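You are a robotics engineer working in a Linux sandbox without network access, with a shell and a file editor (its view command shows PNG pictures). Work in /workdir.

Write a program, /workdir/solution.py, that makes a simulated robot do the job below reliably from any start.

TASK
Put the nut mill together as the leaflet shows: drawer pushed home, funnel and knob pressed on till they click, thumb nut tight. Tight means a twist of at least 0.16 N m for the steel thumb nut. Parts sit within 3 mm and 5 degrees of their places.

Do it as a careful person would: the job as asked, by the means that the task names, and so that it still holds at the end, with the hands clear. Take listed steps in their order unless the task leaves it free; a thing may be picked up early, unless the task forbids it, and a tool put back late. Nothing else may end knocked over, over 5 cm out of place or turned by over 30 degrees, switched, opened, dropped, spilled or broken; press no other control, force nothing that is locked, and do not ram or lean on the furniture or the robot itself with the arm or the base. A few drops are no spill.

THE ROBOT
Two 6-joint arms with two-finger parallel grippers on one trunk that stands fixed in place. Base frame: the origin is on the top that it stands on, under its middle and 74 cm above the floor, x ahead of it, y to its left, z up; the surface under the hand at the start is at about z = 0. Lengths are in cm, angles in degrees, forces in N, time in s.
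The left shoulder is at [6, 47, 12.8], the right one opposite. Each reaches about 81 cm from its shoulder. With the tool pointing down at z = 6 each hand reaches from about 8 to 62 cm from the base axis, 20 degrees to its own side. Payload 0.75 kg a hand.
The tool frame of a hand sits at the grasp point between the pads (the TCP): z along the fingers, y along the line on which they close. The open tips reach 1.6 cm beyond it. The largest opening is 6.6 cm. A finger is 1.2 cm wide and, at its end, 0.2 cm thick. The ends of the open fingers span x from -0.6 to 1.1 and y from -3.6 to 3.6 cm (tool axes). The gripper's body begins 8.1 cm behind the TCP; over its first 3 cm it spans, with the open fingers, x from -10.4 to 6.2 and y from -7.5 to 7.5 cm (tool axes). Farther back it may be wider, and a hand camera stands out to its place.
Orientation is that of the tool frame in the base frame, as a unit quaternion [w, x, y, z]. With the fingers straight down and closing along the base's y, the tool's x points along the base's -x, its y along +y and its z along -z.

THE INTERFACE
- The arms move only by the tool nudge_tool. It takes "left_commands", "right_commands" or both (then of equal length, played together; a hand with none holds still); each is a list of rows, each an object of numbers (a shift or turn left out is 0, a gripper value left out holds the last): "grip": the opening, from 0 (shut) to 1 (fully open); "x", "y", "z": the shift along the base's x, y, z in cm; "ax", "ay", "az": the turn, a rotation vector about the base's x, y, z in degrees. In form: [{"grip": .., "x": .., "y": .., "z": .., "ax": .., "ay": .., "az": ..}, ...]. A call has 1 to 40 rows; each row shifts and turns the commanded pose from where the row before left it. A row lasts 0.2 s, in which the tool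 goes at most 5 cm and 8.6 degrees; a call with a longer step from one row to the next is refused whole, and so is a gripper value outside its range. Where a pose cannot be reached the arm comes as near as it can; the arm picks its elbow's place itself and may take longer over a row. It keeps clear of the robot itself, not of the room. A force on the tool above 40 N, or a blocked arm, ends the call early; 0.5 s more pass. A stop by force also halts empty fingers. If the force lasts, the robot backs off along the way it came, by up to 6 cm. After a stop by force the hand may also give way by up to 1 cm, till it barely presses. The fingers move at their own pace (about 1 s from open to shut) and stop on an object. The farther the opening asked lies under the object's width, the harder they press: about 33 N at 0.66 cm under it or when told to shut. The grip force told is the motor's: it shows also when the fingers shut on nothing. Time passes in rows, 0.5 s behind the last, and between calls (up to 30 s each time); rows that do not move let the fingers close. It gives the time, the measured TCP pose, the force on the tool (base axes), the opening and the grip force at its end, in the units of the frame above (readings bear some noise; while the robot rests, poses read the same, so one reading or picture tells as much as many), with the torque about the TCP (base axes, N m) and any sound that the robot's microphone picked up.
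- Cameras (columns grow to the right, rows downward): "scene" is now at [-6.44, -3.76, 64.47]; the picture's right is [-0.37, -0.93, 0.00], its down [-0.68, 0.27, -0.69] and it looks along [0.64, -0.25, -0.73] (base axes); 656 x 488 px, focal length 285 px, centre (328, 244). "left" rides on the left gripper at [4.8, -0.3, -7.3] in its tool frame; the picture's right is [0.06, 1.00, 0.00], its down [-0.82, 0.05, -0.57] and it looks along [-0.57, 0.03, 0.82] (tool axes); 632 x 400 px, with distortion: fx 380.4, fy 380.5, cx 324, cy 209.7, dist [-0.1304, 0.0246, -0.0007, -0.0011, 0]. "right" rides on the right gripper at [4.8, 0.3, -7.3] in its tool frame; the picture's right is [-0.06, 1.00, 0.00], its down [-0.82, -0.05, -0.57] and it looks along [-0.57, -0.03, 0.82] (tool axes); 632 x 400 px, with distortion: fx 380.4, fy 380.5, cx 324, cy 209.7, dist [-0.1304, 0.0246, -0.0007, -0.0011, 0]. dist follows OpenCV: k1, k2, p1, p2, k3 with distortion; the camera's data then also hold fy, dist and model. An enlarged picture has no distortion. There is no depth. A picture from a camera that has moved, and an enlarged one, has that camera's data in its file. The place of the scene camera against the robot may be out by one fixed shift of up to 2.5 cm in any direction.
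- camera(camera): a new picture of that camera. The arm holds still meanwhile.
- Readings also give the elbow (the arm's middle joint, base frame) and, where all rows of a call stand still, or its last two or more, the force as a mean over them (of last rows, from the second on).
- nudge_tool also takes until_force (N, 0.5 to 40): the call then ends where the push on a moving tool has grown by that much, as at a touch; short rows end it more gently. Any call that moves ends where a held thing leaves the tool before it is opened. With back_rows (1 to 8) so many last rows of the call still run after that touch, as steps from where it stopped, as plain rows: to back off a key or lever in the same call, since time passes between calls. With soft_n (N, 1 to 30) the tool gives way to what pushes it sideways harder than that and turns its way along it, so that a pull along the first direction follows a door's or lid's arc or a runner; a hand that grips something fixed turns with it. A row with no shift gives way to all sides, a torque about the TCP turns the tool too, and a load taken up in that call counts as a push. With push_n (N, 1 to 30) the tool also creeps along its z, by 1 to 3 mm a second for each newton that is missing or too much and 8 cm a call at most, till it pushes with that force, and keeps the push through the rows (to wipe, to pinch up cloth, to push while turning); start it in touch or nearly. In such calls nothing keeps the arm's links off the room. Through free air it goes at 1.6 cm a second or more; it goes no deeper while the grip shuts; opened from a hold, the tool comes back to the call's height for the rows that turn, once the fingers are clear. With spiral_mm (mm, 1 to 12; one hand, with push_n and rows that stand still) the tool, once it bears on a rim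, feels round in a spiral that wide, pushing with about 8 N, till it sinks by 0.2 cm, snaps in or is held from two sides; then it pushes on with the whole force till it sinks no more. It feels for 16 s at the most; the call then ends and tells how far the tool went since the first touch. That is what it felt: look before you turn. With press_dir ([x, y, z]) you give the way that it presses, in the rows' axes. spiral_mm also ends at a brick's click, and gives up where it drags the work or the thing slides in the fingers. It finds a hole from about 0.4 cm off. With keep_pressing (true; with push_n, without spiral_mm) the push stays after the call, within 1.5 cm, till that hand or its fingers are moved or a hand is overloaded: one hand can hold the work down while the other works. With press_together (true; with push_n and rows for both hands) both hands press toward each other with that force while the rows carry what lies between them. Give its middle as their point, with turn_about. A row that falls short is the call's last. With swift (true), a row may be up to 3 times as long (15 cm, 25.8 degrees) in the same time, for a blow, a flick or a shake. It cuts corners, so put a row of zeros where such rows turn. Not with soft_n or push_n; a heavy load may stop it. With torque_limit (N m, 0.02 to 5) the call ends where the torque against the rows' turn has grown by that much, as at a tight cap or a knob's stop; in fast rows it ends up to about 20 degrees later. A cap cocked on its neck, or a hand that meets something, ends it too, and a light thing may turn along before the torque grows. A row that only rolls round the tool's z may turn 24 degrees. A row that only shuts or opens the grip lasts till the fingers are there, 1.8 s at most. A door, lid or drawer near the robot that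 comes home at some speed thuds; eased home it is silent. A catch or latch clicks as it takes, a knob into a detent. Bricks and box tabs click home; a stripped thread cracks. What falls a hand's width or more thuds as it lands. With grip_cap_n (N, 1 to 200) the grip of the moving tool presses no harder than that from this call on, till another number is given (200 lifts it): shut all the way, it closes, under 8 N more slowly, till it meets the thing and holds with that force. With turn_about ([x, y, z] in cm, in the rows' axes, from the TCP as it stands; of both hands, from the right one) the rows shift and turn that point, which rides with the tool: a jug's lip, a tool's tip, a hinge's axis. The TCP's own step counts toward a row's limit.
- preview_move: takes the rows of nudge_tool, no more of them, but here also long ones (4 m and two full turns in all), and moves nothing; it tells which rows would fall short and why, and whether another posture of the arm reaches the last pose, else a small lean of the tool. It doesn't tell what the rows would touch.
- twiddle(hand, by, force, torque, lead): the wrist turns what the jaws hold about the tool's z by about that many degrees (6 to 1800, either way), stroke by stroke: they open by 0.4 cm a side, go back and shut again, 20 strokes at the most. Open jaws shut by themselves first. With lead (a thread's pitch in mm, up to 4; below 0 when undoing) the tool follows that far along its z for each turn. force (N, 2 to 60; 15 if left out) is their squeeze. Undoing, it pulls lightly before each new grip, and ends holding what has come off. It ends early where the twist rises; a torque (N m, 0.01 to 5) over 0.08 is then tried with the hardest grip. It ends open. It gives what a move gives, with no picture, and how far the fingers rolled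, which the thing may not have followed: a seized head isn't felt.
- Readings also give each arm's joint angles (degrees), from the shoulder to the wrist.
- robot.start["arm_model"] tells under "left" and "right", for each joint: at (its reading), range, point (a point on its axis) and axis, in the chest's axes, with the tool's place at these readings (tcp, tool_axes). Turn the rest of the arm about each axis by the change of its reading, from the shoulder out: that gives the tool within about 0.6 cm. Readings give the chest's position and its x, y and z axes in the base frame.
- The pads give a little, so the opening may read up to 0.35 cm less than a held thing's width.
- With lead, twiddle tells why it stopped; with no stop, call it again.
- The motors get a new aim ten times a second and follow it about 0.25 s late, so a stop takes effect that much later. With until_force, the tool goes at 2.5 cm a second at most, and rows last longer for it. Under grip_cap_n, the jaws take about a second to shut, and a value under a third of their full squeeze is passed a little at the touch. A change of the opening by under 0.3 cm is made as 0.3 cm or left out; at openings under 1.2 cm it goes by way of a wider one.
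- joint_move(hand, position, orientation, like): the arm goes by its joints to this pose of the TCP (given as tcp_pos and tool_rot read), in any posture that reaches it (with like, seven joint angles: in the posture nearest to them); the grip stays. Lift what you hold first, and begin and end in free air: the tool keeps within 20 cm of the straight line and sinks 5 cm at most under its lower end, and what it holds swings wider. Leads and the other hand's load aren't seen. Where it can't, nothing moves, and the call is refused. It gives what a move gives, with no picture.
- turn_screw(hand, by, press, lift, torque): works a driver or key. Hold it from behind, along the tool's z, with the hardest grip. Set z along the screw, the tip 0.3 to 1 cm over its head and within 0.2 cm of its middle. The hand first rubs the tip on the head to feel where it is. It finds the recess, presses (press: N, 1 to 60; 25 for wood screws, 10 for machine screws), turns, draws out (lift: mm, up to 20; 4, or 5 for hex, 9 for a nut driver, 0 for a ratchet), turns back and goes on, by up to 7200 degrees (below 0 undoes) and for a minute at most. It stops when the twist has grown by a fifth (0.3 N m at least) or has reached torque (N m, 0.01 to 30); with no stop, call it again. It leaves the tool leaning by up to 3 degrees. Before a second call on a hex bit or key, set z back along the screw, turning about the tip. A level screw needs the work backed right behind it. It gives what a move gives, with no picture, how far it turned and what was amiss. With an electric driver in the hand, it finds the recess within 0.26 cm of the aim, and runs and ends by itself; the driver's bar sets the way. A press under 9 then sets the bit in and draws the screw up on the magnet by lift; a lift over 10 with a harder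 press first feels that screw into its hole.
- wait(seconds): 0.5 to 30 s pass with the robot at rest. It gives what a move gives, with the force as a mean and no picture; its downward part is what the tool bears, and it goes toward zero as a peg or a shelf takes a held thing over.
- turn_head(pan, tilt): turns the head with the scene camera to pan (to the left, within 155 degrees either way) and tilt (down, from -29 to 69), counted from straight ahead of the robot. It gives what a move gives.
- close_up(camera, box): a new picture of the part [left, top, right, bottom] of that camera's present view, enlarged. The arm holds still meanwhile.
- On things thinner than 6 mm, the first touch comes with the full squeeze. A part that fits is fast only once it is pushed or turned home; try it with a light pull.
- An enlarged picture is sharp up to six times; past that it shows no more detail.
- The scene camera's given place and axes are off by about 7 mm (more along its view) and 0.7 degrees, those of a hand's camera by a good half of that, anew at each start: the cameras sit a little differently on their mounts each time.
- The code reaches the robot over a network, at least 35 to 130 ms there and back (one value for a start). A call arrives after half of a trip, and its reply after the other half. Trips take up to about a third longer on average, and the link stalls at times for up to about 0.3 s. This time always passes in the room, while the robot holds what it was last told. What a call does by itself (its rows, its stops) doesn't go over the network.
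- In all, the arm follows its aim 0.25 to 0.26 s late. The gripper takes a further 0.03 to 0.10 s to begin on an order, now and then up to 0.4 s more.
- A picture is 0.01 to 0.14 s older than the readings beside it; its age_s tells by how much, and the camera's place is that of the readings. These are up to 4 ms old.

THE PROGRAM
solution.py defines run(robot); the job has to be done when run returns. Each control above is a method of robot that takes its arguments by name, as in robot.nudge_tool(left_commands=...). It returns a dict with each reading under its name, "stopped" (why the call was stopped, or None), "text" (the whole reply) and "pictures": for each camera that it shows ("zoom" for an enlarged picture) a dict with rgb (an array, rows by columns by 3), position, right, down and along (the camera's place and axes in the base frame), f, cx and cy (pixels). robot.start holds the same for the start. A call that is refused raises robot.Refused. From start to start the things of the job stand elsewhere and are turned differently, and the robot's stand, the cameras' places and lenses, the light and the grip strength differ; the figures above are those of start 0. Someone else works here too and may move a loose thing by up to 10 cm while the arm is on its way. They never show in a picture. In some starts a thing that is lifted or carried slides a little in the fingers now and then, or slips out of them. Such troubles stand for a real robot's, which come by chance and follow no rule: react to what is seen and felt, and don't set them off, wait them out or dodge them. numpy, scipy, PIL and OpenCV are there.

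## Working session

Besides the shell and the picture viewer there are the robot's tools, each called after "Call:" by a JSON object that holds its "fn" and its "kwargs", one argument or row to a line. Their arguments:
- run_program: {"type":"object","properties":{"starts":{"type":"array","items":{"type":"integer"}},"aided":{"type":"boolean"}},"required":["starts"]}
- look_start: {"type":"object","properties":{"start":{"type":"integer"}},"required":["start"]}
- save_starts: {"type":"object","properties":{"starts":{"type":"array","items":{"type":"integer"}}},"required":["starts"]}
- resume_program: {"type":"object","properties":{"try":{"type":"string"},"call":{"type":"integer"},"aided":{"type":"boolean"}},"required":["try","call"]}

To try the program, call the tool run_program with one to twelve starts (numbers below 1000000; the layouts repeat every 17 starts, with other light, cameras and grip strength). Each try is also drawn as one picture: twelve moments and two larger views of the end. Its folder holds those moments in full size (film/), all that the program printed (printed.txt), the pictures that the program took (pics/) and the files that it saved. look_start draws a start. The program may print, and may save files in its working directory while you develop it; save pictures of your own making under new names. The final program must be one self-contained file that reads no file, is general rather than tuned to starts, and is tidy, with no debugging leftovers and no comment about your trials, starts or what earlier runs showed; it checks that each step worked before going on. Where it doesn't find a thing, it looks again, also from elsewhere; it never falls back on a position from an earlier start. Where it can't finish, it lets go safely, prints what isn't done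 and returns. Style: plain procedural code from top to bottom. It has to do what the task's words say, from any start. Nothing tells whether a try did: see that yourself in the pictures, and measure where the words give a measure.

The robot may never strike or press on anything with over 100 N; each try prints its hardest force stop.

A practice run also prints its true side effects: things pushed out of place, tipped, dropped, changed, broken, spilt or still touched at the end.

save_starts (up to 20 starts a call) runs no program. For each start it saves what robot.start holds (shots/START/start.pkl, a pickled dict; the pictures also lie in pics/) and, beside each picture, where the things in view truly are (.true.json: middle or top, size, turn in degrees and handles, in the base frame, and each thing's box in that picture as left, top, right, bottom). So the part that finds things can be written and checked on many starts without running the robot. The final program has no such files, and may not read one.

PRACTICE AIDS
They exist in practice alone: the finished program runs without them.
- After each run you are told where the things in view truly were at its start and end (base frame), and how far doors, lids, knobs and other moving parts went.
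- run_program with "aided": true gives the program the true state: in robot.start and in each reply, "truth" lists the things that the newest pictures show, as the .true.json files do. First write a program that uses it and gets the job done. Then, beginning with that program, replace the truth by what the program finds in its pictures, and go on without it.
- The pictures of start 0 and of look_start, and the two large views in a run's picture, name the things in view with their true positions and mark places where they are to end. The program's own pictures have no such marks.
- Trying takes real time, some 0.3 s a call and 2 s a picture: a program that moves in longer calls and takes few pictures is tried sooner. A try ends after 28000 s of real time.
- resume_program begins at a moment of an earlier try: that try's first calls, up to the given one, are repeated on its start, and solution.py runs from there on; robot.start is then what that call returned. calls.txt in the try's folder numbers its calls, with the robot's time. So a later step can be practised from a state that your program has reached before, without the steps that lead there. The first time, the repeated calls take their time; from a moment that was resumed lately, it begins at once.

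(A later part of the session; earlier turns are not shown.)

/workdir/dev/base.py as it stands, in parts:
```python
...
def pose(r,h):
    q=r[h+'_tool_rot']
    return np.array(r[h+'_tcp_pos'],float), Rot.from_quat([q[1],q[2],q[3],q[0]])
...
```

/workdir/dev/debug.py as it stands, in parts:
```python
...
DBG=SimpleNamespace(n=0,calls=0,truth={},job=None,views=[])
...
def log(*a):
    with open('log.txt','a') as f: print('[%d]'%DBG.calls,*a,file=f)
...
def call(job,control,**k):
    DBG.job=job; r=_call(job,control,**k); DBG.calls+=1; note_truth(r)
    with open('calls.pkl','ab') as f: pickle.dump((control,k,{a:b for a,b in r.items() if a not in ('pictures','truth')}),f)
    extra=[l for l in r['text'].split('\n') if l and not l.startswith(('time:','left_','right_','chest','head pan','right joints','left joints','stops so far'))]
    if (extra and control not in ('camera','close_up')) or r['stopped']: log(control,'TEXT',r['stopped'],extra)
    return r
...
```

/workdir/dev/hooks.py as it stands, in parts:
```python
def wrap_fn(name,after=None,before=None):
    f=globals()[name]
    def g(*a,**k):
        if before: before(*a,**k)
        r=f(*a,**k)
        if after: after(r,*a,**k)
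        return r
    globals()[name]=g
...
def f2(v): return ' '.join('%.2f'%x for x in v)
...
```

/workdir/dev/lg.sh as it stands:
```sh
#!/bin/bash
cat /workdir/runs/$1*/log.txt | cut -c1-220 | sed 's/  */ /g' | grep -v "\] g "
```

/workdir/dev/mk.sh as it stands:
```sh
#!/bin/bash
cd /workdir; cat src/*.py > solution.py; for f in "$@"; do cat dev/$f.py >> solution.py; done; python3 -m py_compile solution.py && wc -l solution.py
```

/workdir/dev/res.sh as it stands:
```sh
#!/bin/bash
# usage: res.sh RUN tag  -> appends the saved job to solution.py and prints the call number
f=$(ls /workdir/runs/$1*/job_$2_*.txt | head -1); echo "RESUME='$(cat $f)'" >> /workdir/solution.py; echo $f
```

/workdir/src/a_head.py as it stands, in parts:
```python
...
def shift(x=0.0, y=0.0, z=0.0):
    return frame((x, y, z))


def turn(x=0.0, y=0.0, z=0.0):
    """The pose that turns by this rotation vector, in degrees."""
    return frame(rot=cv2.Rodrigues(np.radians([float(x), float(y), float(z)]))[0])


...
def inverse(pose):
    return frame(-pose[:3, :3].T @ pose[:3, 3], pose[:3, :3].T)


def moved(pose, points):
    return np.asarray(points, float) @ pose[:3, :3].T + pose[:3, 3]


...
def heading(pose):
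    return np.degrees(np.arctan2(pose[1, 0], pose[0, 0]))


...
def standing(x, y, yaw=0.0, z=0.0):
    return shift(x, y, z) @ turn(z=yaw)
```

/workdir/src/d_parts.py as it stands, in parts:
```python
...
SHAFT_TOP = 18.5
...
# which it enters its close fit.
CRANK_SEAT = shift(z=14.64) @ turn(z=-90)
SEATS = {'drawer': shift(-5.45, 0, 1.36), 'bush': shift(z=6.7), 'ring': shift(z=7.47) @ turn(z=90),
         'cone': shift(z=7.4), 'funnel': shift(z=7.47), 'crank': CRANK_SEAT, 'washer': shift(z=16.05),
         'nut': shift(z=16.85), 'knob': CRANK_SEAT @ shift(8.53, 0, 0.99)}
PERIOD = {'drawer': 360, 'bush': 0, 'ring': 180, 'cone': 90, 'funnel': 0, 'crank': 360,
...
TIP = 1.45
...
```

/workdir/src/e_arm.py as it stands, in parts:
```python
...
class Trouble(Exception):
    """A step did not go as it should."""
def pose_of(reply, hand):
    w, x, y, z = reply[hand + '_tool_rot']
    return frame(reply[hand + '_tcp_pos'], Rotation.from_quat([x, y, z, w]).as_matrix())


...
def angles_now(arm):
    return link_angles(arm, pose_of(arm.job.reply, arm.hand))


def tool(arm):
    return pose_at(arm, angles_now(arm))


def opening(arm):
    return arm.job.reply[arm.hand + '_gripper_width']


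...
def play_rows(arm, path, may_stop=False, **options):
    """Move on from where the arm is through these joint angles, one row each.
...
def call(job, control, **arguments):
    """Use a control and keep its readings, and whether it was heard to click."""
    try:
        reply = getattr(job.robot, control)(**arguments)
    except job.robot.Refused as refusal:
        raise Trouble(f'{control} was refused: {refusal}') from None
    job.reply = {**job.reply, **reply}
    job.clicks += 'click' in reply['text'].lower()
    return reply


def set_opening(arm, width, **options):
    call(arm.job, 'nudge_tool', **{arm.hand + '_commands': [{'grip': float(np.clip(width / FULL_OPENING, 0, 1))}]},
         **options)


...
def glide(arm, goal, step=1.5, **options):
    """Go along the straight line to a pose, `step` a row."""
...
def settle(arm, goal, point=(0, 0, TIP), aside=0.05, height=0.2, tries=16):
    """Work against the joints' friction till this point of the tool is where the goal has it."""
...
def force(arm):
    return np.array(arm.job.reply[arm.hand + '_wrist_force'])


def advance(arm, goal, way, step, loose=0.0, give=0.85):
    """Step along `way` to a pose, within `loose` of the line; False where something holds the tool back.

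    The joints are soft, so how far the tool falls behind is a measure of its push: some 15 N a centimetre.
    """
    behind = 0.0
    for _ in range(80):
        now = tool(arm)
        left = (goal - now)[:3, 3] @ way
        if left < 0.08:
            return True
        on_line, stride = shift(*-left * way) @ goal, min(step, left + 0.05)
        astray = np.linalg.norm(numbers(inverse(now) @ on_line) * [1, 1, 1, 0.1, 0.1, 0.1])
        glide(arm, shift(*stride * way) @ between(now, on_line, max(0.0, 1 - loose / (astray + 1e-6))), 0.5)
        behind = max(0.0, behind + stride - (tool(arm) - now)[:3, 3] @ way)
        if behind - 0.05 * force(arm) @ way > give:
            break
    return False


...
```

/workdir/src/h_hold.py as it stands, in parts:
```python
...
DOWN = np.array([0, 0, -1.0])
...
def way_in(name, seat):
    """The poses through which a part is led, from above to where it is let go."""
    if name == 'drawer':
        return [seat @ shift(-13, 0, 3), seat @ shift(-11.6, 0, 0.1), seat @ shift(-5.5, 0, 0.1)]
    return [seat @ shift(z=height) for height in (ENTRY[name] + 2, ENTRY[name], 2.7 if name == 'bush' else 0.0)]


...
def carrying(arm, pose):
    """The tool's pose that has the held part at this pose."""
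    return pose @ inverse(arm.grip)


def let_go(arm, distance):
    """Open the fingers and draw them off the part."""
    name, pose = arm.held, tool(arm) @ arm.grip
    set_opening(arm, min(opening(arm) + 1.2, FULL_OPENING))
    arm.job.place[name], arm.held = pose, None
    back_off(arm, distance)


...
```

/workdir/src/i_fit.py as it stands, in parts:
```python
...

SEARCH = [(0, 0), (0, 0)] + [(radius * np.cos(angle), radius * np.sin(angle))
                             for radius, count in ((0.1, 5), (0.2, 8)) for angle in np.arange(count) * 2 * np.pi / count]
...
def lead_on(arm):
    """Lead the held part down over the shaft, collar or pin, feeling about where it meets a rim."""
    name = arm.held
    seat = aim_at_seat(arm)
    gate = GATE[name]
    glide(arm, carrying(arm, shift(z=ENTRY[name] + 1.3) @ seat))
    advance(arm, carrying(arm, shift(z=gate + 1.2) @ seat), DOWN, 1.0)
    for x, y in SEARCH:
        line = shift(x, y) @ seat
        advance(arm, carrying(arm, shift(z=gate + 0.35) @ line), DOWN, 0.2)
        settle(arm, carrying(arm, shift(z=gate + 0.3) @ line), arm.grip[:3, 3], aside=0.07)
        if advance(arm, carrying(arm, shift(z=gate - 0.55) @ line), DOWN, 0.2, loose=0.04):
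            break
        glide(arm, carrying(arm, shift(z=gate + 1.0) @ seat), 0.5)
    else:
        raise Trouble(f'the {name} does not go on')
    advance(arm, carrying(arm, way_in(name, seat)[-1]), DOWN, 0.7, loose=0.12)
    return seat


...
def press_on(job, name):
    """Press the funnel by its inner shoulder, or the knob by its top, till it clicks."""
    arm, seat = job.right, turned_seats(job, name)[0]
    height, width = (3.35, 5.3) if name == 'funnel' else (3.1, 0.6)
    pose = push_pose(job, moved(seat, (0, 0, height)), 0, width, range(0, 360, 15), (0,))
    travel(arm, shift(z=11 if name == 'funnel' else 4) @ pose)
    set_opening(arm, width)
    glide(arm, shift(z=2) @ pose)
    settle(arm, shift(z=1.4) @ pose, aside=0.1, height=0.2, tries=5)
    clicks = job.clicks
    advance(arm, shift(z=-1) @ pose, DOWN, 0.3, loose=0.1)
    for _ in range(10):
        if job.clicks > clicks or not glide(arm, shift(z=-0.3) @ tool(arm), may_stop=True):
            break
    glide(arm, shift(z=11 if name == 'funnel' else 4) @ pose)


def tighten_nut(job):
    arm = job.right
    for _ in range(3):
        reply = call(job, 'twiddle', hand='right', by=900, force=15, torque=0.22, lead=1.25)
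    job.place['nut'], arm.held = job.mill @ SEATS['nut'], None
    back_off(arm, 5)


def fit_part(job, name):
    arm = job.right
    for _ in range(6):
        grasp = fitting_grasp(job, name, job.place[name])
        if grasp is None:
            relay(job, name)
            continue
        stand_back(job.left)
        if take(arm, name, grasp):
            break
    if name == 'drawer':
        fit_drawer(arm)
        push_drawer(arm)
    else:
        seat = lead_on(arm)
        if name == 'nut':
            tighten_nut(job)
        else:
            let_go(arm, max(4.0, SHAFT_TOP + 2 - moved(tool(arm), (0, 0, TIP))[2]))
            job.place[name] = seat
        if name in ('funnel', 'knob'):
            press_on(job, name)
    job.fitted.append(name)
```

View /workdir/pics/a.png

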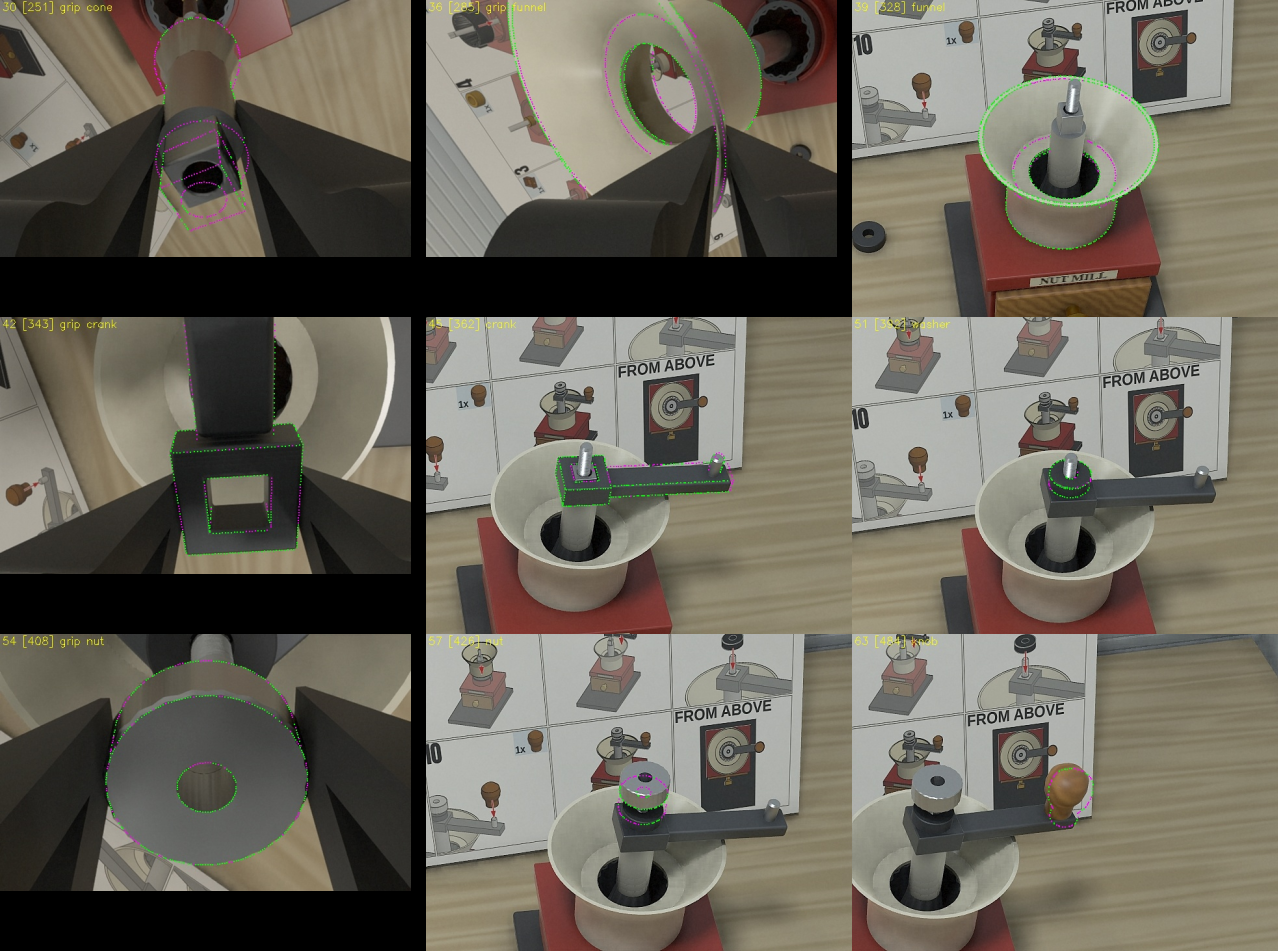

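```bash
cd /workdir && grep -E "^\[(25[8-9]|26[0-8])\] +g " runs/018_start0/log.txt | sed 's/  */ /g'; sed -n '418,423p' runs/018_start0/calls.txt | cut -c1-160; cat > dev/e9.py <<'EOF'
def run2(robot):
    job=SimpleNamespace(robot=robot,reply=robot.start,clicks=0)
    def show(tag):
        r=job.reply; log(tag,r['time'],r['right_joint angles'],r['right_tcp_pos'],r['right_wrist_force'],r['right_moment'],r['right_gripper_width'])
    show('start')
    for by in (60,120,180,360):
        call(job,'twiddle',hand='right',by=by,force=15,torque=0.22,lead=1.25); show(by)
        call(job,'camera',camera='scene'); log(DBG.truth['nut'])
EOF
dev/mk.sh debug e9
```

```text
[258] g -0.05 -0.08 -0.11 z 22.87 F 11 10 3 w 2.0
[259] g -0.03 -0.03 0.30 z 22.48 F 13 12 4 w 2.0
[260] g -0.09 -0.03 0.21 z 21.98 F 12 10 1 w 2.0
[261] g -0.04 -0.07 0.09 z 21.37 F 8 8 4 w 2.0
[262] g -0.01 -0.06 -0.14 z 20.53 F 8 8 3 w 2.0
[263] g -0.01 -0.03 -0.21 z 19.62 F 10 9 4 w 2.0
[264] g -0.01 -0.01 0.11 z 19.03 F 7 5 1 w 2.0
[265] g 0.01 -0.02 0.07 z 18.40 F 10 9 6 w 2.0
[266] g -0.00 -0.00 0.08 z 17.78 F 10 9 5 w 2.0
[267] g 0.02 0.01 0.14 z 17.22 F 9 8 5 w 2.0
418 604.9 s nudge_tool
419 606.1 s nudge_tool
420 649.9 s twiddle
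421 689.6 s twiddle
422 694.6 s twiddle
423 696.5 s nudge_tool
1412 solution.py
```

Call:
{"fn": "resume_program", "kwargs": {
  "try": "runs/018_start0",
  "call": 419,
  "aided": true
}}

```text
start 0: the program ran to its end; ended at 698 s after 8 calls; force stops 1, the hardest at 46 N; side effects: none; picture: runs/019_start0/film.png
truly, at the start (base frame, cm): red mill body middle [33.6, -17.5, 9.2], turned -94.0 degrees; wooden mill drawer middle [28.9, 3.1, 2.3], turned -100.0 degrees; toothed ring middle [47.5, 10.5, 1.5], turned -2.0 degrees; brass bush middle [32.3, 13.6, 0.5], turned -131.0 degrees; grinding cone middle [37.2, 14.9, 4.3], turned -84.0 degrees; iron crank middle [25.3, -36.6, 1.1], turned -56.0 degrees; black washer middle [43.5, -4.6, 0.4], turned -29.0 degrees; cream feed funnel middle [40.2, -34.2, 3.2], turned 100.0 degrees; wooden crank knob middle [39.2, -48.7, 1.6], turned 163.0 degrees; steel thumb nut middle [19.1, -26.2, 0.8], turned -89.0 degrees; green hopper lid middle [29.5, 23.0, 1.6], turned 90.0 degrees; leaflet middle [61.5, -15.9, 13.3], turned -89.0 degrees; hopper middle [44.5, 33.0, 3.9], turned 90.0 degrees; green portion slide middle [29.5, 35.3, 1.6], turned 0.0 degrees; steel spout middle [38.7, 42.7, 2.0], turned 90.0 degrees; long sleeve middle [46.0, 46.5, 5.6], turned 90.0 degrees
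truly, at the end (base frame, cm): red mill body middle [33.6, -17.5, 9.2], turned -94.0 degrees; wooden mill drawer middle [35.5, -17.8, 3.7], turned -94.0 degrees; toothed ring middle [37.5, -17.8, 9.0], turned -94.0 degrees; brass bush middle [37.4, -17.8, 7.2], turned 105.0 degrees; grinding cone middle [37.5, -17.8, 12.0], turned -2.0 degrees; iron crank middle [37.3, -21.9, 15.8], turned -92.0 degrees; black washer middle [37.5, -17.8, 16.8], turned -5.0 degrees; cream feed funnel middle [37.5, -17.8, 10.7], turned 91.0 degrees; wooden crank knob middle [39.2, -48.7, 1.6], turned 163.0 degrees; steel thumb nut middle [37.5, -17.8, 18.5], turned -93.0 degrees; leaflet middle [61.5, -15.9, 13.3], turned -89.0 degrees; long sleeve middle [46.0, 46.5, 5.6], turned 90.0 degrees; steel spout middle [38.7, 42.7, 2.0], turned 90.0 degrees; filler base middle [27.5, 55.5, 8.7], turned -90.0 degrees; green portion slide middle [29.5, 35.3, 1.6], turned 0.0 degrees; hopper middle [44.5, 33.0, 3.9], turned 90.0 degrees
```

```bash
cd /workdir && ls runs | tail -1; dev/lg.sh 019
```

```text
019_start0
[0] start 606.1 [41.3, 13.0, 0.0, 78.4, 2.6, 88.7, -5.8] [37.36, -18.28, 19.94] [4.4, 3.6, 13.9] [-0.23, 0.2, 0.03] 2.88
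[1] twiddle TEXT None ['fingers rolled: 60.0', 'strokes: 1']
[1] 60 612.3 [41.3, 13.2, 0.0, 78.8, 2.7, 88.3, 54.1] [37.31, -18.23, 19.65] [0.8, 1.1, 3.4] [-0.03, 0.07, 0.02] 4.49
[2] {'name': 'steel thumb nut', 'centre': [37.5, -17.8, 18.7], 'size': [3.0, 3.0, 1.6], 'yaw': -156.0, 'tilt': 0, 'foot_top_z': [17.9, 19.5]}
[3] twiddle TEXT None ['fingers rolled: 120.0', 'strokes: 3']
[3] 120 629.7 [41.0, 13.3, 0.0, 79.3, 3.2, 87.8, 120.6] [37.36, -18.25, 19.34] [6.5, 5.0, 1.9] [-0.01, -0.1, 0.02] 4.44
[4] {'name': 'steel thumb nut', 'centre': [37.5, -17.8, 18.7], 'size': [3.0, 3.0, 1.6], 'yaw': 88.0, 'tilt': 0, 'foot_top_z': [17.9, 19.5]}
[5] twiddle TEXT None ['fingers rolled: 180.0', 'strokes: 4']
[5] 180 661.8 [41.3, 13.5, 0.0, 79.4, 2.7, 87.5, 118.7] [37.39, -18.19, 19.15] [-1.0, -2.0, -2.1] [0.04, -0.21, 0.01] 4.44
[6] {'name': 'steel thumb nut', 'centre': [37.5, -17.8, 18.6], 'size': [3.0, 3.0, 1.6], 'yaw': -93.0, 'tilt': 0, 'foot_top_z': [17.8, 19.4]}
[7] twiddle TEXT None ['fingers rolled: 360.0', 'strokes: 3']
[7] 360 698.0 [41.3, 13.4, 0.0, 80.1, 2.5, 86.9, 125.2] [37.4, -18.29, 18.79] [-1.4, 0.0, -1.1] [0.06, -0.2, 0.03] 6.6
[8] {'name': 'steel thumb nut', 'centre': [37.5, -17.8, 18.5], 'size': [3.0, 3.0, 1.6], 'yaw': -93.0, 'tilt': 0, 'foot_top_z': [17.7, 19.3]}
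```

```bash
cd /workdir && cat > dev/e9.py <<'EOF'
def run2(robot):
    job=SimpleNamespace(robot=robot,reply=robot.start,clicks=0)
    def show(tag):
        r=job.reply; log(tag,r['time'],r['right_joint angles'],r['right_tcp_pos'],r['right_wrist_force'],r['right_moment'],r['right_gripper_width'],r['right_grip_force'])
    def nud(rows,**k): return call(job,'nudge_tool',right_commands=rows,**k)
    def look():
        call(job,'camera',camera='scene'); log([(n,DBG.truth[n]['yaw'],DBG.truth[n]['tilt'],DBG.truth[n]['foot_top_z']) for n in ('nut','washer','crank') if n in DBG.truth],DBG.truth['mill']['centre'])
    show('start')
    nud([{'z':0.5},{'z':0.4},{}]); show('up')
    nud([{'z':-0.2}]*8,until_force=5); show('touch')
    axis=pose_of(job.reply,'right')[:3,2]
    def roll(by,step=23,**k):
        n=int(np.ceil(abs(by)/step)); return nud([dict(zip(('ax','ay','az'),map(float,axis*by/n)))]*n,**k)
    angle=lambda:job.reply['right_joint angles'][-1]
    total=0
    for i in range(12):
        a=angle(); r=roll(150-a,23 if total<1700 else 8,torque_limit=0.1); total+=angle()-a; show('turn %d'%total); look()
        if r['stopped']: 
            if total>1700: break
            axis=pose_of(job.reply,'right')[:3,2]
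        nud([{'grip':4/6.6}]); roll(-150-angle()); nud([{'z':-0.09}]); nud([{'grip':0}],grip_cap_n=15); show('regrip')
    axis=pose_of(job.reply,'right')[:3,2]
    nud([{'grip':4/6.6}]); roll(-100-angle()); nud([{'grip':0}],grip_cap_n=200); show('regrip')
    for i in range(30):
        r=roll(2 if i<20 else 6); show('t')
        if i%6==5: look()
EOF
dev/mk.sh debug e9
```

```text
1430 solution.py
```

Call:
{"fn": "resume_program", "kwargs": {
  "try": "runs/018_start0",
  "call": 419,
  "aided": true
}}

```text
start 0: the program ran to its end; ended at 722 s after 84 calls; force stops 0; side effects: mill nut is still touched; picture: runs/020_start0/film.png
truly, at the start (base frame, cm): red mill body middle [33.6, -17.5, 9.2], turned -94.0 degrees; wooden mill drawer middle [28.9, 3.1, 2.3], turned -100.0 degrees; toothed ring middle [47.5, 10.5, 1.5], turned -2.0 degrees; brass bush middle [32.3, 13.6, 0.5], turned -131.0 degrees; grinding cone middle [37.2, 14.9, 4.3], turned -84.0 degrees; iron crank middle [25.3, -36.6, 1.1], turned -56.0 degrees; black washer middle [43.5, -4.6, 0.4], turned -29.0 degrees; cream feed funnel middle [40.2, -34.2, 3.2], turned 100.0 degrees; wooden crank knob middle [39.2, -48.7, 1.6], turned 163.0 degrees; steel thumb nut middle [19.1, -26.2, 0.8], turned -89.0 degrees; green hopper lid middle [29.5, 23.0, 1.6], turned 90.0 degrees; leaflet middle [61.5, -15.9, 13.3], turned -89.0 degrees; hopper middle [44.5, 33.0, 3.9], turned 90.0 degrees; green portion slide middle [29.5, 35.3, 1.6], turned 0.0 degrees; steel spout middle [38.7, 42.7, 2.0], turned 90.0 degrees; long sleeve middle [46.0, 46.5, 5.6], turned 90.0 degrees
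truly, at the end (base frame, cm): red mill body middle [33.8, -17.3, 9.5], turned -93.0 degrees; wooden mill drawer middle [35.7, -17.7, 3.9], turned -93.0 degrees; toothed ring middle [37.7, -17.4, 9.3], turned -93.0 degrees; grinding cone middle [37.7, -17.3, 12.3], turned -3.0 degrees; iron crank middle [37.5, -21.3, 16.3], turned -93.0 degrees; black washer middle [37.7, -17.2, 17.0], turned -7.0 degrees; cream feed funnel middle [37.7, -17.4, 11.0], turned 92.0 degrees; wooden crank knob middle [39.2, -48.7, 1.6], turned 163.0 degrees; steel thumb nut middle [37.7, -17.1, 18.3], turned -97.0 degrees; leaflet middle [61.5, -15.9, 13.3], turned -89.0 degrees; long sleeve middle [46.0, 46.5, 5.6], turned 90.0 degrees; steel spout middle [38.7, 42.7, 2.0], turned 90.0 degrees; filler base middle [27.5, 55.5, 8.7], turned -90.0 degrees; green portion slide middle [29.5, 35.3, 1.6], turned 0.0 degrees; hopper middle [44.5, 33.0, 3.9], turned 90.0 degrees; long sleeve middle [46.0, 64.5, 5.6], turned 90.0 degrees
```

```bash
cd /workdir; ls runs | tail -1; dev/lg.sh 020
```

```text
020_start0
[0] start 606.1 [41.3, 13.0, 0.0, 78.4, 2.6, 88.7, -5.8] [37.36, -18.28, 19.94] [4.4, 3.6, 13.9] [-0.23, 0.2, 0.03] 2.88 33.5
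[1] up 607.2 [41.3, 13.3, 0.0, 78.0, 2.6, 89.2, -5.7] [37.37, -18.27, 19.96] [-4.6, -3.5, -6.6] [0.23, -0.32, 0.02] 2.88 33.1
[2] nudge_tool TEXT stopped in row 4 (right hand): the force on the tool changed by as much as was asked; the commanded pose now lies on the row's line, as far along as the tool got ["stopped in row 4 (right hand): the f
[2] touch 608.6 [41.3, 13.3, 0.0, 78.0, 2.6, 89.2, -5.7] [37.37, -18.28, 19.95] [2.3, 1.5, 1.2] [0.01, -0.16, 0.02] 2.88 33.7
[3] turn 155 611.7 [41.5, 14.0, 0.0, 77.1, 2.2, 89.9, 149.6] [37.43, -18.15, 19.91] [-0.3, -0.3, -7.1] [0.0, -0.14, 0.04] 2.86 32.7
[4] [('nut', 107.0, 0, [17.9, 19.5]), ('washer', -3.0, 3, [16.3, 17.3]), ('crank', -93.0, 4, [14.3, 17.3])] [33.6, -17.5, 9.2]
[8] regrip 618.2 [41.3, 14.0, 0.0, 77.2, 2.8, 90.6, -150.1] [37.21, -18.29, 19.89] [1.8, 2.9, 2.4] [-0.22, -0.01, 0.0] 2.88 12.6
[9] turn 455 622.7 [41.3, 14.0, 0.0, 77.5, 2.2, 90.4, 149.6] [37.32, -18.45, 19.77] [-4.2, -3.3, 0.3] [0.1, -0.23, 0.04] 2.86 16.1
[10] [('nut', 175.0, 0, [17.8, 19.4]), ('washer', -3.0, 3, [16.3, 17.3]), ('crank', -93.0, 4, [14.3, 17.3])] [33.6, -17.5, 9.2]
[14] regrip 629.2 [41.4, 14.0, 0.0, 77.5, 2.7, 90.4, -150.0] [37.13, -18.25, 19.77] [-5.6, -4.0, -0.2] [0.29, -0.06, -0.02] 2.86 13.3
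[15] turn 754 634.5 [41.3, 14.0, 0.0, 77.7, 2.1, 90.2, 149.7] [37.33, -18.47, 19.66] [-6.1, -6.4, -0.5] [0.16, -0.3, 0.01] 2.86 12.4
[16] [('nut', -124.0, 0, [17.7, 19.3]), ('washer', -2.0, 3, [16.3, 17.3]), ('crank', -93.0, 4, [14.3, 17.3])] [33.6, -17.5, 9.2]
[20] regrip 641.2 [41.3, 14.0, 0.0, 77.8, 2.8, 90.0, -150.0] [37.14, -18.28, 19.59] [-3.2, -3.4, 0.5] [0.37, -0.07, -0.03] 2.86 12.6
[21] turn 1054 645.7 [41.3, 14.0, 0.0, 77.9, 2.2, 89.9, 149.5] [37.33, -18.49, 19.5] [-4.3, -4.1, -0.3] [0.18, -0.23, 0.03] 2.86 12.8
[22] [('nut', -64.0, 0, [17.6, 19.2]), ('washer', -2.0, 3, [16.3, 17.3]), ('crank', -93.0, 4, [14.3, 17.3])] [33.6, -17.5, 9.2]
[26] regrip 653.0 [41.4, 14.0, 0.0, 77.9, 2.7, 89.9, -149.4] [37.17, -18.27, 19.52] [-4.5, -3.1, 0.4] [0.37, -0.08, 0.0] 2.86 12.1
[27] turn 1353 657.6 [41.3, 14.0, 0.0, 78.1, 2.1, 89.7, 149.5] [37.35, -18.45, 19.4] [-0.8, -1.3, -0.5] [0.0, -0.13, 0.04] 2.86 12.7
[28] [('nut', -3.0, 0, [17.5, 19.1]), ('washer', -2.0, 3, [16.3, 17.3]), ('crank', -92.0, 4, [14.3, 17.3])] [33.6, -17.5, 9.2]
[32] regrip 664.1 [41.4, 14.0, 0.0, 78.1, 2.8, 89.7, -149.8] [37.16, -18.28, 19.4] [-6.9, -4.6, -0.9] [0.31, -0.14, -0.04] 2.86 12.3
[33] turn 1652 668.6 [41.3, 14.1, 0.0, 78.2, 2.3, 89.6, 149.4] [37.32, -18.45, 19.33] [-2.2, -1.3, 0.3] [0.09, -0.19, 0.02] 2.86 13.0
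[34] [('nut', 57.0, 0, [17.4, 19.0]), ('washer', -2.0, 3, [16.3, 17.3]), ('crank', -92.0, 4, [14.3, 17.3])] [33.6, -17.5, 9.2]
[38] regrip 675.3 [41.3, 14.0, 0.0, 78.1, 2.8, 89.8, -150.0] [37.15, -18.3, 19.36] [-1.7, -0.6, -0.7] [0.04, 0.08, -0.03] 2.88 12.3
[39] turn 1951 679.9 [41.3, 13.9, 0.0, 78.5, 2.2, 89.3, 149.5] [37.33, -18.44, 19.27] [-6.4, -4.1, -2.5] [0.02, -0.36, 0.03] 2.86 15.9
[40] [('nut', 117.0, 0, [17.3, 18.9]), ('washer', -2.0, 3, [16.3, 17.3]), ('crank', -92.0, 4, [14.3, 17.3])] [33.6, -17.5, 9.2]
[44] regrip 686.4 [41.4, 13.9, 0.0, 78.4, 2.9, 89.6, -149.7] [37.09, -18.28, 19.31] [0.3, 0.1, 2.0] [-0.14, 0.18, -0.02] 2.88 12.6
[45] nudge_tool TEXT stopped in row 27 (right hand): the torque grew by the amount asked; the commanded pose is now the measured one ['stopped in row 27 (right hand): the torque grew by the amount asked; the commanded po
[45] turn 2152 694.4 [41.2, 13.9, 0.0, 78.6, 2.2, 88.1, 50.8] [37.67, -18.29, 19.24] [-4.0, -3.5, 0.2] [-0.15, -0.05, -0.21] 2.86 16.0
[46] [('nut', -85.0, 0, [17.2, 18.8]), ('washer', -4.0, 3, [16.3, 17.2]), ('crank', -92.0, 4, [14.3, 17.3])] [33.6, -17.5, 9.2]
[49] regrip 698.5 [40.7, 15.2, 0.0, 76.7, 2.6, 90.7, -100.7] [37.73, -18.45, 19.28] [-7.0, -5.3, 0.1] [0.13, -0.2, 0.03] 2.82 33.4
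[50] t 699.2 [40.7, 15.2, 0.0, 76.7, 2.7, 90.7, -100.3] [37.73, -18.45, 19.28] [-1.7, -2.7, -0.4] [0.01, -0.09, 0.27] 2.82 33.4
[51] t 700.0 [40.7, 15.2, 0.0, 76.7, 2.6, 90.8, -98.4] [37.72, -18.46, 19.28] [-5.7, -6.0, 0.0] [0.31, -0.14, 0.26] 2.82 33.1
[52] t 700.7 [40.7, 15.2, 0.0, 76.7, 2.7, 90.8, -96.8] [37.71, -18.47, 19.28] [-1.8, -2.1, 2.3] [0.2, -0.27, 0.3] 2.82 33.2
[53] t 701.5 [40.7, 15.2, 0.0, 76.7, 2.7, 90.8, -94.9] [37.71, -18.47, 19.28] [-7.0, -7.1, 0.4] [0.25, -0.31, 0.32] 2.82 33.0
[54] t 702.2 [40.7, 15.2, 0.0, 76.7, 2.7, 90.9, -93.1] [37.7, -18.48, 19.28] [-5.3, -6.7, -0.3] [0.23, -0.32, 0.3] 2.82 33.0
[55] t 703.0 [40.7, 15.2, 0.0, 76.7, 2.7, 90.9, -91.3] [37.7, -18.49, 19.28] [-2.6, -4.9, 0.0] [0.2, -0.2, 0.37] 2.82 32.7
[56] [('nut', -93.0, 0, [17.2, 18.8]), ('washer', -5.0, 3, [16.3, 17.2]), ('crank', -93.0, 4, [14.4, 17.3])] [33.6, -17.5, 9.2]
[57] t 703.8 [40.7, 15.2, 0.0, 76.7, 2.7, 91.0, -89.1] [37.69, -18.5, 19.28] [-4.5, -5.7, -0.1] [0.21, -0.27, 0.38] 2.82 33.2
[58] t 704.5 [40.7, 15.2, 0.0, 76.7, 2.7, 91.0, -87.2] [37.69, -18.5, 19.27] [-6.3, -6.7, -0.3] [0.2, -0.35, 0.34] 2.82 33.0
[59] t 705.2 [40.7, 15.2, 0.0, 76.7, 2.7, 91.0, -85.5] [37.68, -18.5, 19.27] [-5.8, -6.2, -0.6] [0.18, -0.35, 0.35] 2.82 32.9
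[60] t 706.0 [40.7, 15.2, 0.0, 76.7, 2.7, 91.1, -83.4] [37.67, -18.5, 19.27] [-5.2, -5.1, -0.4] [0.19, -0.29, 0.4] 2.82 33.3
[61] t 706.9 [40.5, 15.2, 0.0, 76.7, 3.0, 91.1, -81.6] [37.69, -18.53, 19.27] [-1.7, -2.7, 3.9] [0.25, -0.14, 0.44] 2.82 33.2
[62] t 707.6 [40.6, 15.2, 0.0, 76.7, 2.7, 91.1, -79.0] [37.67, -18.58, 19.27] [-0.7, -2.5, 5.8] [0.27, -0.08, 0.36] 2.79 33.0
[63] [('nut', -99.0, 0, [17.2, 18.8]), ('washer', -7.0, 3, [16.3, 17.2]), ('crank', -94.0, 4, [14.4, 17.3])] [33.6, -17.5, 9.2]
[64] t 708.4 [40.5, 15.1, 0.0, 76.8, 2.7, 91.1, -76.4] [37.68, -18.67, 19.26] [2.2, -0.8, 7.7] [-0.04, 0.16, 0.27] 2.77 32.8
[65] t 709.2 [40.5, 15.1, 0.0, 76.8, 2.7, 91.2, -74.3] [37.67, -18.75, 19.28] [-2.2, -4.6, 6.6] [0.22, -0.08, 0.21] 2.75 33.0
[66] t 709.9 [40.4, 15.1, 0.0, 76.9, 2.7, 91.2, -72.8] [37.67, -18.8, 19.28] [-2.7, -5.0, 6.0] [0.22, -0.09, 0.26] 2.73 32.7
[67] t 710.8 [40.4, 15.0, 0.0, 77.0, 2.7, 91.2, -70.7] [37.66, -18.83, 19.26] [-2.1, -4.6, 6.9] [-0.05, 0.02, 0.29] 2.68 33.0
[68] t 711.5 [40.3, 15.0, 0.0, 77.1, 2.7, 91.2, -69.3] [37.65, -18.87, 19.27] [-2.6, -5.9, 7.9] [0.08, -0.16, 0.35] 2.68 32.6
[69] t 712.2 [40.3, 14.9, 0.0, 77.1, 2.7, 91.2, -67.8] [37.67, -18.92, 19.28] [-2.5, -5.7, 7.5] [0.04, -0.09, 0.41] 2.66 32.8
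[70] [('nut', -99.0, 0, [17.2, 18.8]), ('washer', -8.0, 2, [16.3, 17.2]), ('crank', -94.0, 4, [14.4, 17.3])] [33.6, -17.5, 9.2]
[71] t 713.1 [40.3, 14.9, 0.0, 77.2, 2.7, 91.2, -66.1] [37.66, -18.97, 19.28] [-1.7, -5.4, 8.5] [-0.07, -0.02, 0.52] 2.66 32.8
[72] t 713.8 [40.2, 14.8, 0.0, 77.2, 2.7, 91.3, -64.3] [37.62, -18.98, 19.29] [-5.0, -7.8, 7.9] [0.08, -0.21, 0.35] 2.64 33.3
[73] t 714.6 [40.2, 14.7, 0.0, 77.3, 2.8, 91.4, -58.3] [37.57, -19.01, 19.34] [-6.3, -9.2, 8.6] [0.07, -0.14, 0.53] 2.6 32.6
[74] t 715.3 [40.2, 14.4, 0.0, 77.7, 2.9, 91.2, -50.5] [37.49, -19.09, 19.39] [-4.5, -8.1, 10.4] [-0.09, 0.27, 0.26] 2.09 33.3
[75] nudge_tool TEXT stopped in row 1 (right hand): the held thing left the tool; the commanded pose is now the measured one ['stopped in row 1 (right hand): the held thing left the tool; the commanded pose is now the me
[75] t 716.8 [39.8, 14.0, 0.0, 78.3, 2.8, 91.9, -43.8] [37.31, -19.66, 19.38] [-5.6, -7.4, -2.2] [0.22, -0.04, 0.03] 0.0 25.4
[76] t 717.6 [39.7, 13.9, 0.0, 78.4, 2.7, 92.2, -38.6] [37.25, -19.82, 19.37] [-2.7, -6.1, 4.9] [0.2, -0.19, 0.12] 0.0 26.0
[77] [('nut', -98.0, 2, [17.4, 19.0]), ('washer', -7.0, 1, [16.5, 17.4]), ('crank', -93.0, 2, [14.9, 17.4])] [33.7, -17.3, 9.4]
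[78] t 718.4 [39.7, 13.9, 0.0, 78.4, 2.7, 92.3, -32.6] [37.19, -19.82, 19.35] [-6.5, -9.1, 3.4] [0.1, -0.2, 0.09] 0.0 25.9
[79] t 719.1 [39.7, 13.8, 0.0, 78.6, 2.8, 92.3, -27.2] [37.14, -19.85, 19.37] [-4.8, -7.4, 5.5] [-0.18, 0.04, 0.22] 0.0 26.4
[80] t 719.9 [39.7, 13.7, 0.0, 78.7, 3.1, 92.2, -21.4] [37.06, -19.77, 19.4] [-3.2, -5.2, 7.9] [-0.22, 0.15, 0.22] 0.0 25.6
[81] t 720.6 [39.9, 13.5, 0.0, 78.9, 3.1, 91.9, -15.6] [37.0, -19.71, 19.46] [-5.5, -6.9, 6.0] [-0.12, 0.0, 0.2] 0.0 25.5
[82] t 721.4 [39.8, 13.5, 0.0, 78.9, 3.3, 92.1, -9.5] [36.91, -19.73, 19.48] [-10.4, -11.0, 3.6] [0.09, -0.2, 0.21] 0.0 25.9
[83] t 722.1 [39.9, 13.3, 0.0, 79.0, 3.3, 91.8, -3.4] [36.9, -19.66, 19.52] [-6.3, -6.9, 8.6] [-0.18, 0.18, 0.2] 0.0 26.1
[84] [('nut', -97.0, 2, [17.4, 19.1]), ('washer', -7.0, 0, [16.6, 17.4]), ('crank', -93.0, 1, [15.1, 17.5])] [33.8, -17.3, 9.5]
```

```bash
cd /workdir
python3 - <<'EOF'
p='src/d_parts.py'; s=open(p).read()
s=s.replace("CRANK_SEAT = shift(z=14.64)","CRANK_SEAT = shift(z=14.94)").replace("'cone': shift(z=7.4)","'cone': shift(z=7.7)").replace("'washer': shift(z=16.05)","'washer': shift(z=16.36)").replace("'nut': shift(z=16.85)","'nut': shift(z=17.17)")
s=s.replace("shift(-5.45, 0, 1.36)","shift(-5.53, 0, 1.36)")
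open(p,'w').write(s)
p='src/e_arm.py'; s=open(p).read()
s=s.replace("""    job.clicks += 'click' in reply['text'].lower()
""","""    heard = ' '.join(line for line in reply['text'].splitlines() if line.startswith('heard'))
    job.clicks += 'click' in heard or 'snap' in heard
""")
s=s.replace("        if behind - 0.05 * force(arm) @ way > give:\n            break","        push = -force(arm) @ way\n        if behind + 0.05 * push > give and (push > 8 or behind > 1.4):\n            break")
open(p,'w').write(s)
p='src/i_fit.py'; s=open(p).read()
s=s.replace("""        if advance(arm, carrying(arm, shift(z=gate - 0.55) @ line), DOWN, 0.2, loose=0.04):
            break
""","""        advance(arm, carrying(arm, shift(z=gate - 0.55) @ line), DOWN, 0.2, loose=0.04)
        if (tool(arm) @ arm.grip)[2, 3] < seat[2, 3] + gate - 0.27:
            break
""")
s=s.replace("""    advance(arm, carrying(arm, way_in(name, seat)[-1]), DOWN, 0.7, loose=0.12)
""","""    advance(arm, carrying(arm, way_in(name, seat)[-1]), DOWN, 0.2 if name == 'nut' else 0.6, loose=0.12)
""")
i=s.index('def tighten_nut'); j=s.index('def fit_part')
s=s[:i]+'''def roll_wrist(arm, angle, step, **options):
    """Turn only the last joint, to this angle; False if the twist rose on the way."""
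    start = angles_now(arm)
    rolls = np.linspace(start[5], angle, 2 + int(abs(angle - start[5]) / step))[1:]
    return play_rows(arm, [np.r_[start[:5], roll] for roll in rolls], may_stop=True, **options)


def regrip_nut(arm, height, roll, squeeze):
    """Open, wind the wrist back and take the nut anew, with the tool's axis on the shaft."""
    set_opening(arm, 4.0)
    roll_wrist(arm, roll, 22)
    goal = standing(*arm.job.mill[:2, 3], heading(tool(arm)), height + 0.3 + TIP) @ turn(x=180)
    settle(arm, goal, aside=0.09, tries=6)
    set_opening(arm, 0.0, grip_cap_n=squeeze)
    if not 2.5 < opening(arm) < 3.3:
        raise Trouble('the nut is not between the fingers')


def twist_till_tight(arm):
    """Turn on in small steps; True once the twist has reached its mark, False if the nut just runs."""
    twists = [0.0]
    for _ in range(20):
        roll_wrist(arm, angles_now(arm)[5] + 1.5, 2)
        twists.append(arm.job.reply[arm.hand + '_moment'][2])
        if min(twists[-2:]) >= NUT_TWIST:
            return True
    return False


def tighten_nut(arm):
    """Run the nut down in long light strokes, then tighten it with the full grip."""
    seat_height = SEATS['nut'][2, 3]
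    height = (tool(arm) @ arm.grip)[2, 3]
    set_opening(arm, 0.0, grip_cap_n=15)
    for _ in range(16):
        begin = angles_now(arm)[5]
        running = roll_wrist(arm, 150, 10, torque_limit=0.1)
        height = max(seat_height, height - THREAD_PITCH * (angles_now(arm)[5] - begin) / 360)
        if not running:
            regrip_nut(arm, height, -30, 200)
            if twist_till_tight(arm):
                return
        regrip_nut(arm, height, -150, 15)
    raise Trouble('the nut does not come tight')


'''+s[j:]
s=s.replace("SEARCH = [","NUT_TWIST = 0.25\nTHREAD_PITCH = 0.125\nSEARCH = [")
s=s.replace("""        if name == 'nut':
            tighten_nut(job)
        else:
            let_go(arm, max(4.0, SHAFT_TOP + 2 - moved(tool(arm), (0, 0, TIP))[2]))
            job.place[name] = seat
""","""        if name == 'nut':
            tighten_nut(arm)
        let_go(arm, max(4.0, SHAFT_TOP + 2 - moved(tool(arm), (0, 0, TIP))[2]))
        job.place[name] = seat
""")
s=s.replace("""        if job.clicks > clicks or not glide(arm, shift(z=-0.3) @ tool(arm), may_stop=True):
            break
""","""        if job.clicks > clicks or not glide(arm, shift(z=tool(arm)[2, 3] - pose[2, 3] - 0.3) @ pose, may_stop=True):
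            break
""")
open(p,'w').write(s)
p='dev/hooks.py'; s=open(p).read()
s+='''def _rw(r,arm,angle,step,**k):
    if step!=22: log(' roll',r,round(angles_now(arm)[5]),arm.job.reply['right_moment'][2],f2(moved(inverse(arm.job.mill),tool(arm)[:3,3])),'F',f2(force(arm)),opening(arm))
wrap_fn('roll_wrist',_rw)
'''
open(p,'w').write(s)
EOF
dev/mk.sh debug hooks e7; dev/res.sh 018 nut
```

```text
1517 solution.py
/workdir/runs/018_start0/job_nut_392.txt
```

Call:
{"fn": "resume_program", "kwargs": {
  "try": "runs/018_start0",
  "call": 392,
  "aided": true
}}

```text
start 0: the program ran to its end; ended at 818 s after 157 calls; force stops 1, the hardest at 46 N; side effects: none; picture: runs/021_start0/film.png
truly, at the start (base frame, cm): red mill body middle [33.6, -17.5, 9.2], turned -94.0 degrees; wooden mill drawer middle [28.9, 3.1, 2.3], turned -100.0 degrees; toothed ring middle [47.5, 10.5, 1.5], turned -2.0 degrees; brass bush middle [32.3, 13.6, 0.5], turned -131.0 degrees; grinding cone middle [37.2, 14.9, 4.3], turned -84.0 degrees; iron crank middle [25.3, -36.6, 1.1], turned -56.0 degrees; black washer middle [43.5, -4.6, 0.4], turned -29.0 degrees; cream feed funnel middle [40.2, -34.2, 3.2], turned 100.0 degrees; wooden crank knob middle [39.2, -48.7, 1.6], turned 163.0 degrees; steel thumb nut middle [19.1, -26.2, 0.8], turned -89.0 degrees; green hopper lid middle [29.5, 23.0, 1.6], turned 90.0 degrees; leaflet middle [61.5, -15.9, 13.3], turned -89.0 degrees; hopper middle [44.5, 33.0, 3.9], turned 90.0 degrees; green portion slide middle [29.5, 35.3, 1.6], turned 0.0 degrees; steel spout middle [38.7, 42.7, 2.0], turned 90.0 degrees; long sleeve middle [46.0, 46.5, 5.6], turned 90.0 degrees
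truly, at the end (base frame, cm): red mill body middle [33.6, -17.6, 9.2], turned -94.0 degrees; wooden mill drawer middle [35.5, -17.8, 3.7], turned -94.0 degrees; toothed ring middle [37.5, -17.8, 9.0], turned -94.0 degrees; brass bush middle [37.4, -17.8, 7.2], turned 105.0 degrees; grinding cone middle [37.5, -17.8, 12.0], turned -2.0 degrees; iron crank middle [37.3, -21.9, 15.8], turned -93.0 degrees; black washer middle [37.5, -17.9, 16.8], turned -5.0 degrees; cream feed funnel middle [37.5, -17.8, 10.7], turned 91.0 degrees; wooden crank knob middle [49.6, -4.7, 1.4], turned 103.0 degrees; steel thumb nut middle [37.5, -17.8, 18.0], turned -87.0 degrees; long sleeve middle [46.0, 46.5, 5.6], turned 90.0 degrees; steel spout middle [38.7, 42.7, 2.0], turned 90.0 degrees; filler base middle [27.5, 55.5, 8.7], turned -90.0 degrees; green portion slide middle [29.5, 35.3, 1.6], turned 0.0 degrees; hopper middle [44.5, 33.0, 3.9], turned 90.0 degrees; long sleeve middle [46.0, 64.5, 5.6], turned 90.0 degrees
```

```bash
cd /workdir && ls runs | tail -1; dev/lg.sh 021;  grep -E "\] +g " runs/021_start0/log.txt | sed 's/  */ /g' | tail -12
```

```text
021_start0
[392] ===== nut t 574.0 0
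[392] take right nut cost 0.0 [ 55.544 -4.782 139.941 2.61 46.536 -6.491]
[395] fit_near nut 0.75 371 [-0.047 0.058 -0.043 0. ] o 1
[399] settle True 2 [-0.031 -0.015 -0.125]
[402] settle True 2 [-0.034 -0. -0.064]
[405] grip nut w 2.88 0.79 436 [ 0.007 0.008 -0.031 -0.295 0.21 -0.006] o 2
[407] grip nut w 2.86 0.74 439 [ 0.018 -0.003 0.011 0.184 0.343 0.002] o 3
[408] mill right 0.74 38 0.00 0.00 0.00 o 4
[409] advance True 0 0.37 0.32 -0.41 F 10.10 7.40 3.40 part z 19.29
[412] advance True 3 0.02 -0.04 -0.05 F 10.30 8.50 2.00 part z 18.80
[412] settle True 0 [ 0.016 -0.035 -0.003]
[416] advance True 4 -0.03 -0.02 0.08 F 10.50 7.70 5.30 part z 18.03
[419] advance False 3 -0.05 -0.03 0.85 F 7.50 6.40 8.60 part z 18.02
[421] roll True 150 0.05 0.01 0.10 19.61 F -3.20 -3.30 -5.40 2.86
[425] settle True 2 [-0.029 -0.06 -0.017]
[427] roll True 149 0.1 0.07 -0.01 19.70 F 3.70 2.30 4.50 2.86
[432] settle True 3 [-0.048 0.062 0.073]
[434] roll True 149 0.1 0.03 0.11 19.66 F 10.90 10.30 3.20 2.86
[440] settle True 4 [0.03 0.026 0.085]
[442] roll True 149 0.09 0.02 0.08 19.56 F 8.20 8.60 1.60 2.86
[450] settle False 6 [-0.095 -0.08 0.216]
[452] roll True 149 0.06 0.01 0.01 19.49 F 6.80 6.50 9.50 2.86
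[457] settle True 3 [ 0.042 -0.044 0.005]
[459] roll True 149 0.08 0.04 0.10 19.29 F 10.80 10.70 4.00 2.86
[467] settle False 6 [ 0.038 -0.089 0.075]
[469] roll True 149 0.07 0.05 0.05 19.30 F 10.30 7.00 1.10 2.86
[476] settle True 5 [ 0.07 -0.004 0.036]
[478] nudge_tool TEXT stopped in row 22 (right hand): the torque grew by the amount asked; the commanded pose is now the measured one ['stopped in row 22 (right hand): the torque grew by the amount asked; the commanded p
[478] roll False 51 -0.15 -0.14 0.07 19.18 F -5.20 -4.20 0.70 2.86
[485] settle True 5 [-0.088 0.019 -0.033]
[487] roll True -31 0.22 -0.02 -0.03 18.97 F 0.20 0.10 -0.30 2.88
[488] roll True -29 0.29 -0.02 -0.03 18.97 F 1.30 0.60 0.70 2.88
[489] roll True -28 0.29 -0.02 -0.03 18.97 F 1.90 0.60 0.30 2.88
[493] mill scene 0.85 339 -0.01 -0.01 -0.02 o 5
[494] SEAT nut (array([ 0.004, 0.073, 0.03 , -83. ]), 0) fit 0.82 [ 0.014 -0.016 0.063 0.918 -0.024 0. ] o 6 mill [33.6, -17.6, 9.2] -94.0 [17.2, 18.8]
[494] ===== knob t 756.8 192
[494] take right knob cost 0.0 [ -4.024 8.82 119.19 2.527 53.852 -2.986]
[497] fit_near knob 0.81 182 [ 0.04 -0.064 0.022 0. ] o 7
[500] settle True 1 [-0.117 -0. -0.053]
[506] settle True 5 [ 0.077 -0.057 -0.008]
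[509] grip knob w 2.49 0.85 204 [-0.031 0.004 -0.024 -0.307 -0.702 0.001] o 8
[511] grip knob w 2.49 0.86 202 [ 0.008 -0.002 -0.009 0.15 -0.069 -0. ] o 9
[512] mill right 0.88 135 0.00 0.00 0.00 o 10
[514] advance True 1 0.04 0.08 -0.19 F 6.70 4.20 3.50 part z 18.19
[516] advance True 2 0.05 -0.05 -0.07 F 9.20 5.70 4.00 part z 17.46
[517] settle True 1 [ 0.041 -0.054 -0.024]
[521] advance True 4 -0.07 0.08 0.05 F -1.20 -0.50 2.70 part z 16.68
[522] advance False 1 0.10 0.02 0.55 F 4.70 2.80 13.60 part z 16.47
[523] nudge_tool TEXT None ['heard: thud, thud']
[529] settle True 2 [-0.073 0.045 -0.028]
[535] advance True 6 -0.10 -0.01 -0.04 F 3.00 0.70 4.10 
[548] mill scene 0.85 339 0.00 0.00 0.00 o 11
[549] SEAT knob (array([ -22.515, 11.161, -16.43 , -163. ]), 90) fit 0.28 [-0.021 -0.024 -0.015 0.11 -0.068 -0. ] o 12 mill [33.6, -17.6, 9.2] -94.0 [-0.5, 3.3]
[535] g -0.00 -0.00 0.01 z 17.99 F 3 1 4 w 0.57
[536] g -0.09 -0.01 -0.17 z 17.52 F 0 1 4 w 0.57
[537] g 0.03 -0.04 -0.15 z 17.07 F 2 0 4 w 0.57
[538] g 0.00 0.05 -0.09 z 16.68 F 3 1 3 w 0.57
[539] g 0.13 0.04 0.15 z 16.53 F 5 3 11 w 0.59
[540] g 0.16 0.02 0.24 z 16.47 F 7 4 14 w 0.59
[541] g 0.13 0.02 0.27 z 16.44 F 5 3 17 w 0.59
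[542] g 0.06 0.03 0.22 z 16.36 F 4 3 20 w 0.59
[543] g -0.02 0.01 0.31 z 16.36 F 0 -0 18 w 0.57
[544] g -0.04 0.01 0.29 z 16.35 F 2 0 22 w 0.57
[545] g -0.03 0.01 0.28 z 16.33 F -0 -1 26 w 0.57
[546] g -0.51 -0.32 -2.22 z 20.81 F -9 -5 -5 w 0.57
```

```bash
cd /workdir && python3 - <<'EOF'
import pickle,cv2,numpy as np
ims=[]
for s in range(16):
    st=pickle.load(open('shots/%d/start.pkl'%(s+1),'rb')); im=np.asarray(st['pictures']['scene']['rgb'],np.uint8)[110:440,40:560,::-1]
    im=cv2.resize(im,None,fx=.68,fy=.68,interpolation=cv2.INTER_AREA); cv2.putText(im,str(s+1),(3,16),0,.6,(0,255,255),2); ims.append(im)
cv2.imwrite('pics/a.png',np.vstack([np.hstack(ims[i:i+4]) for i in range(0,16,4)]))
EOF
```

```text
(no output)
```

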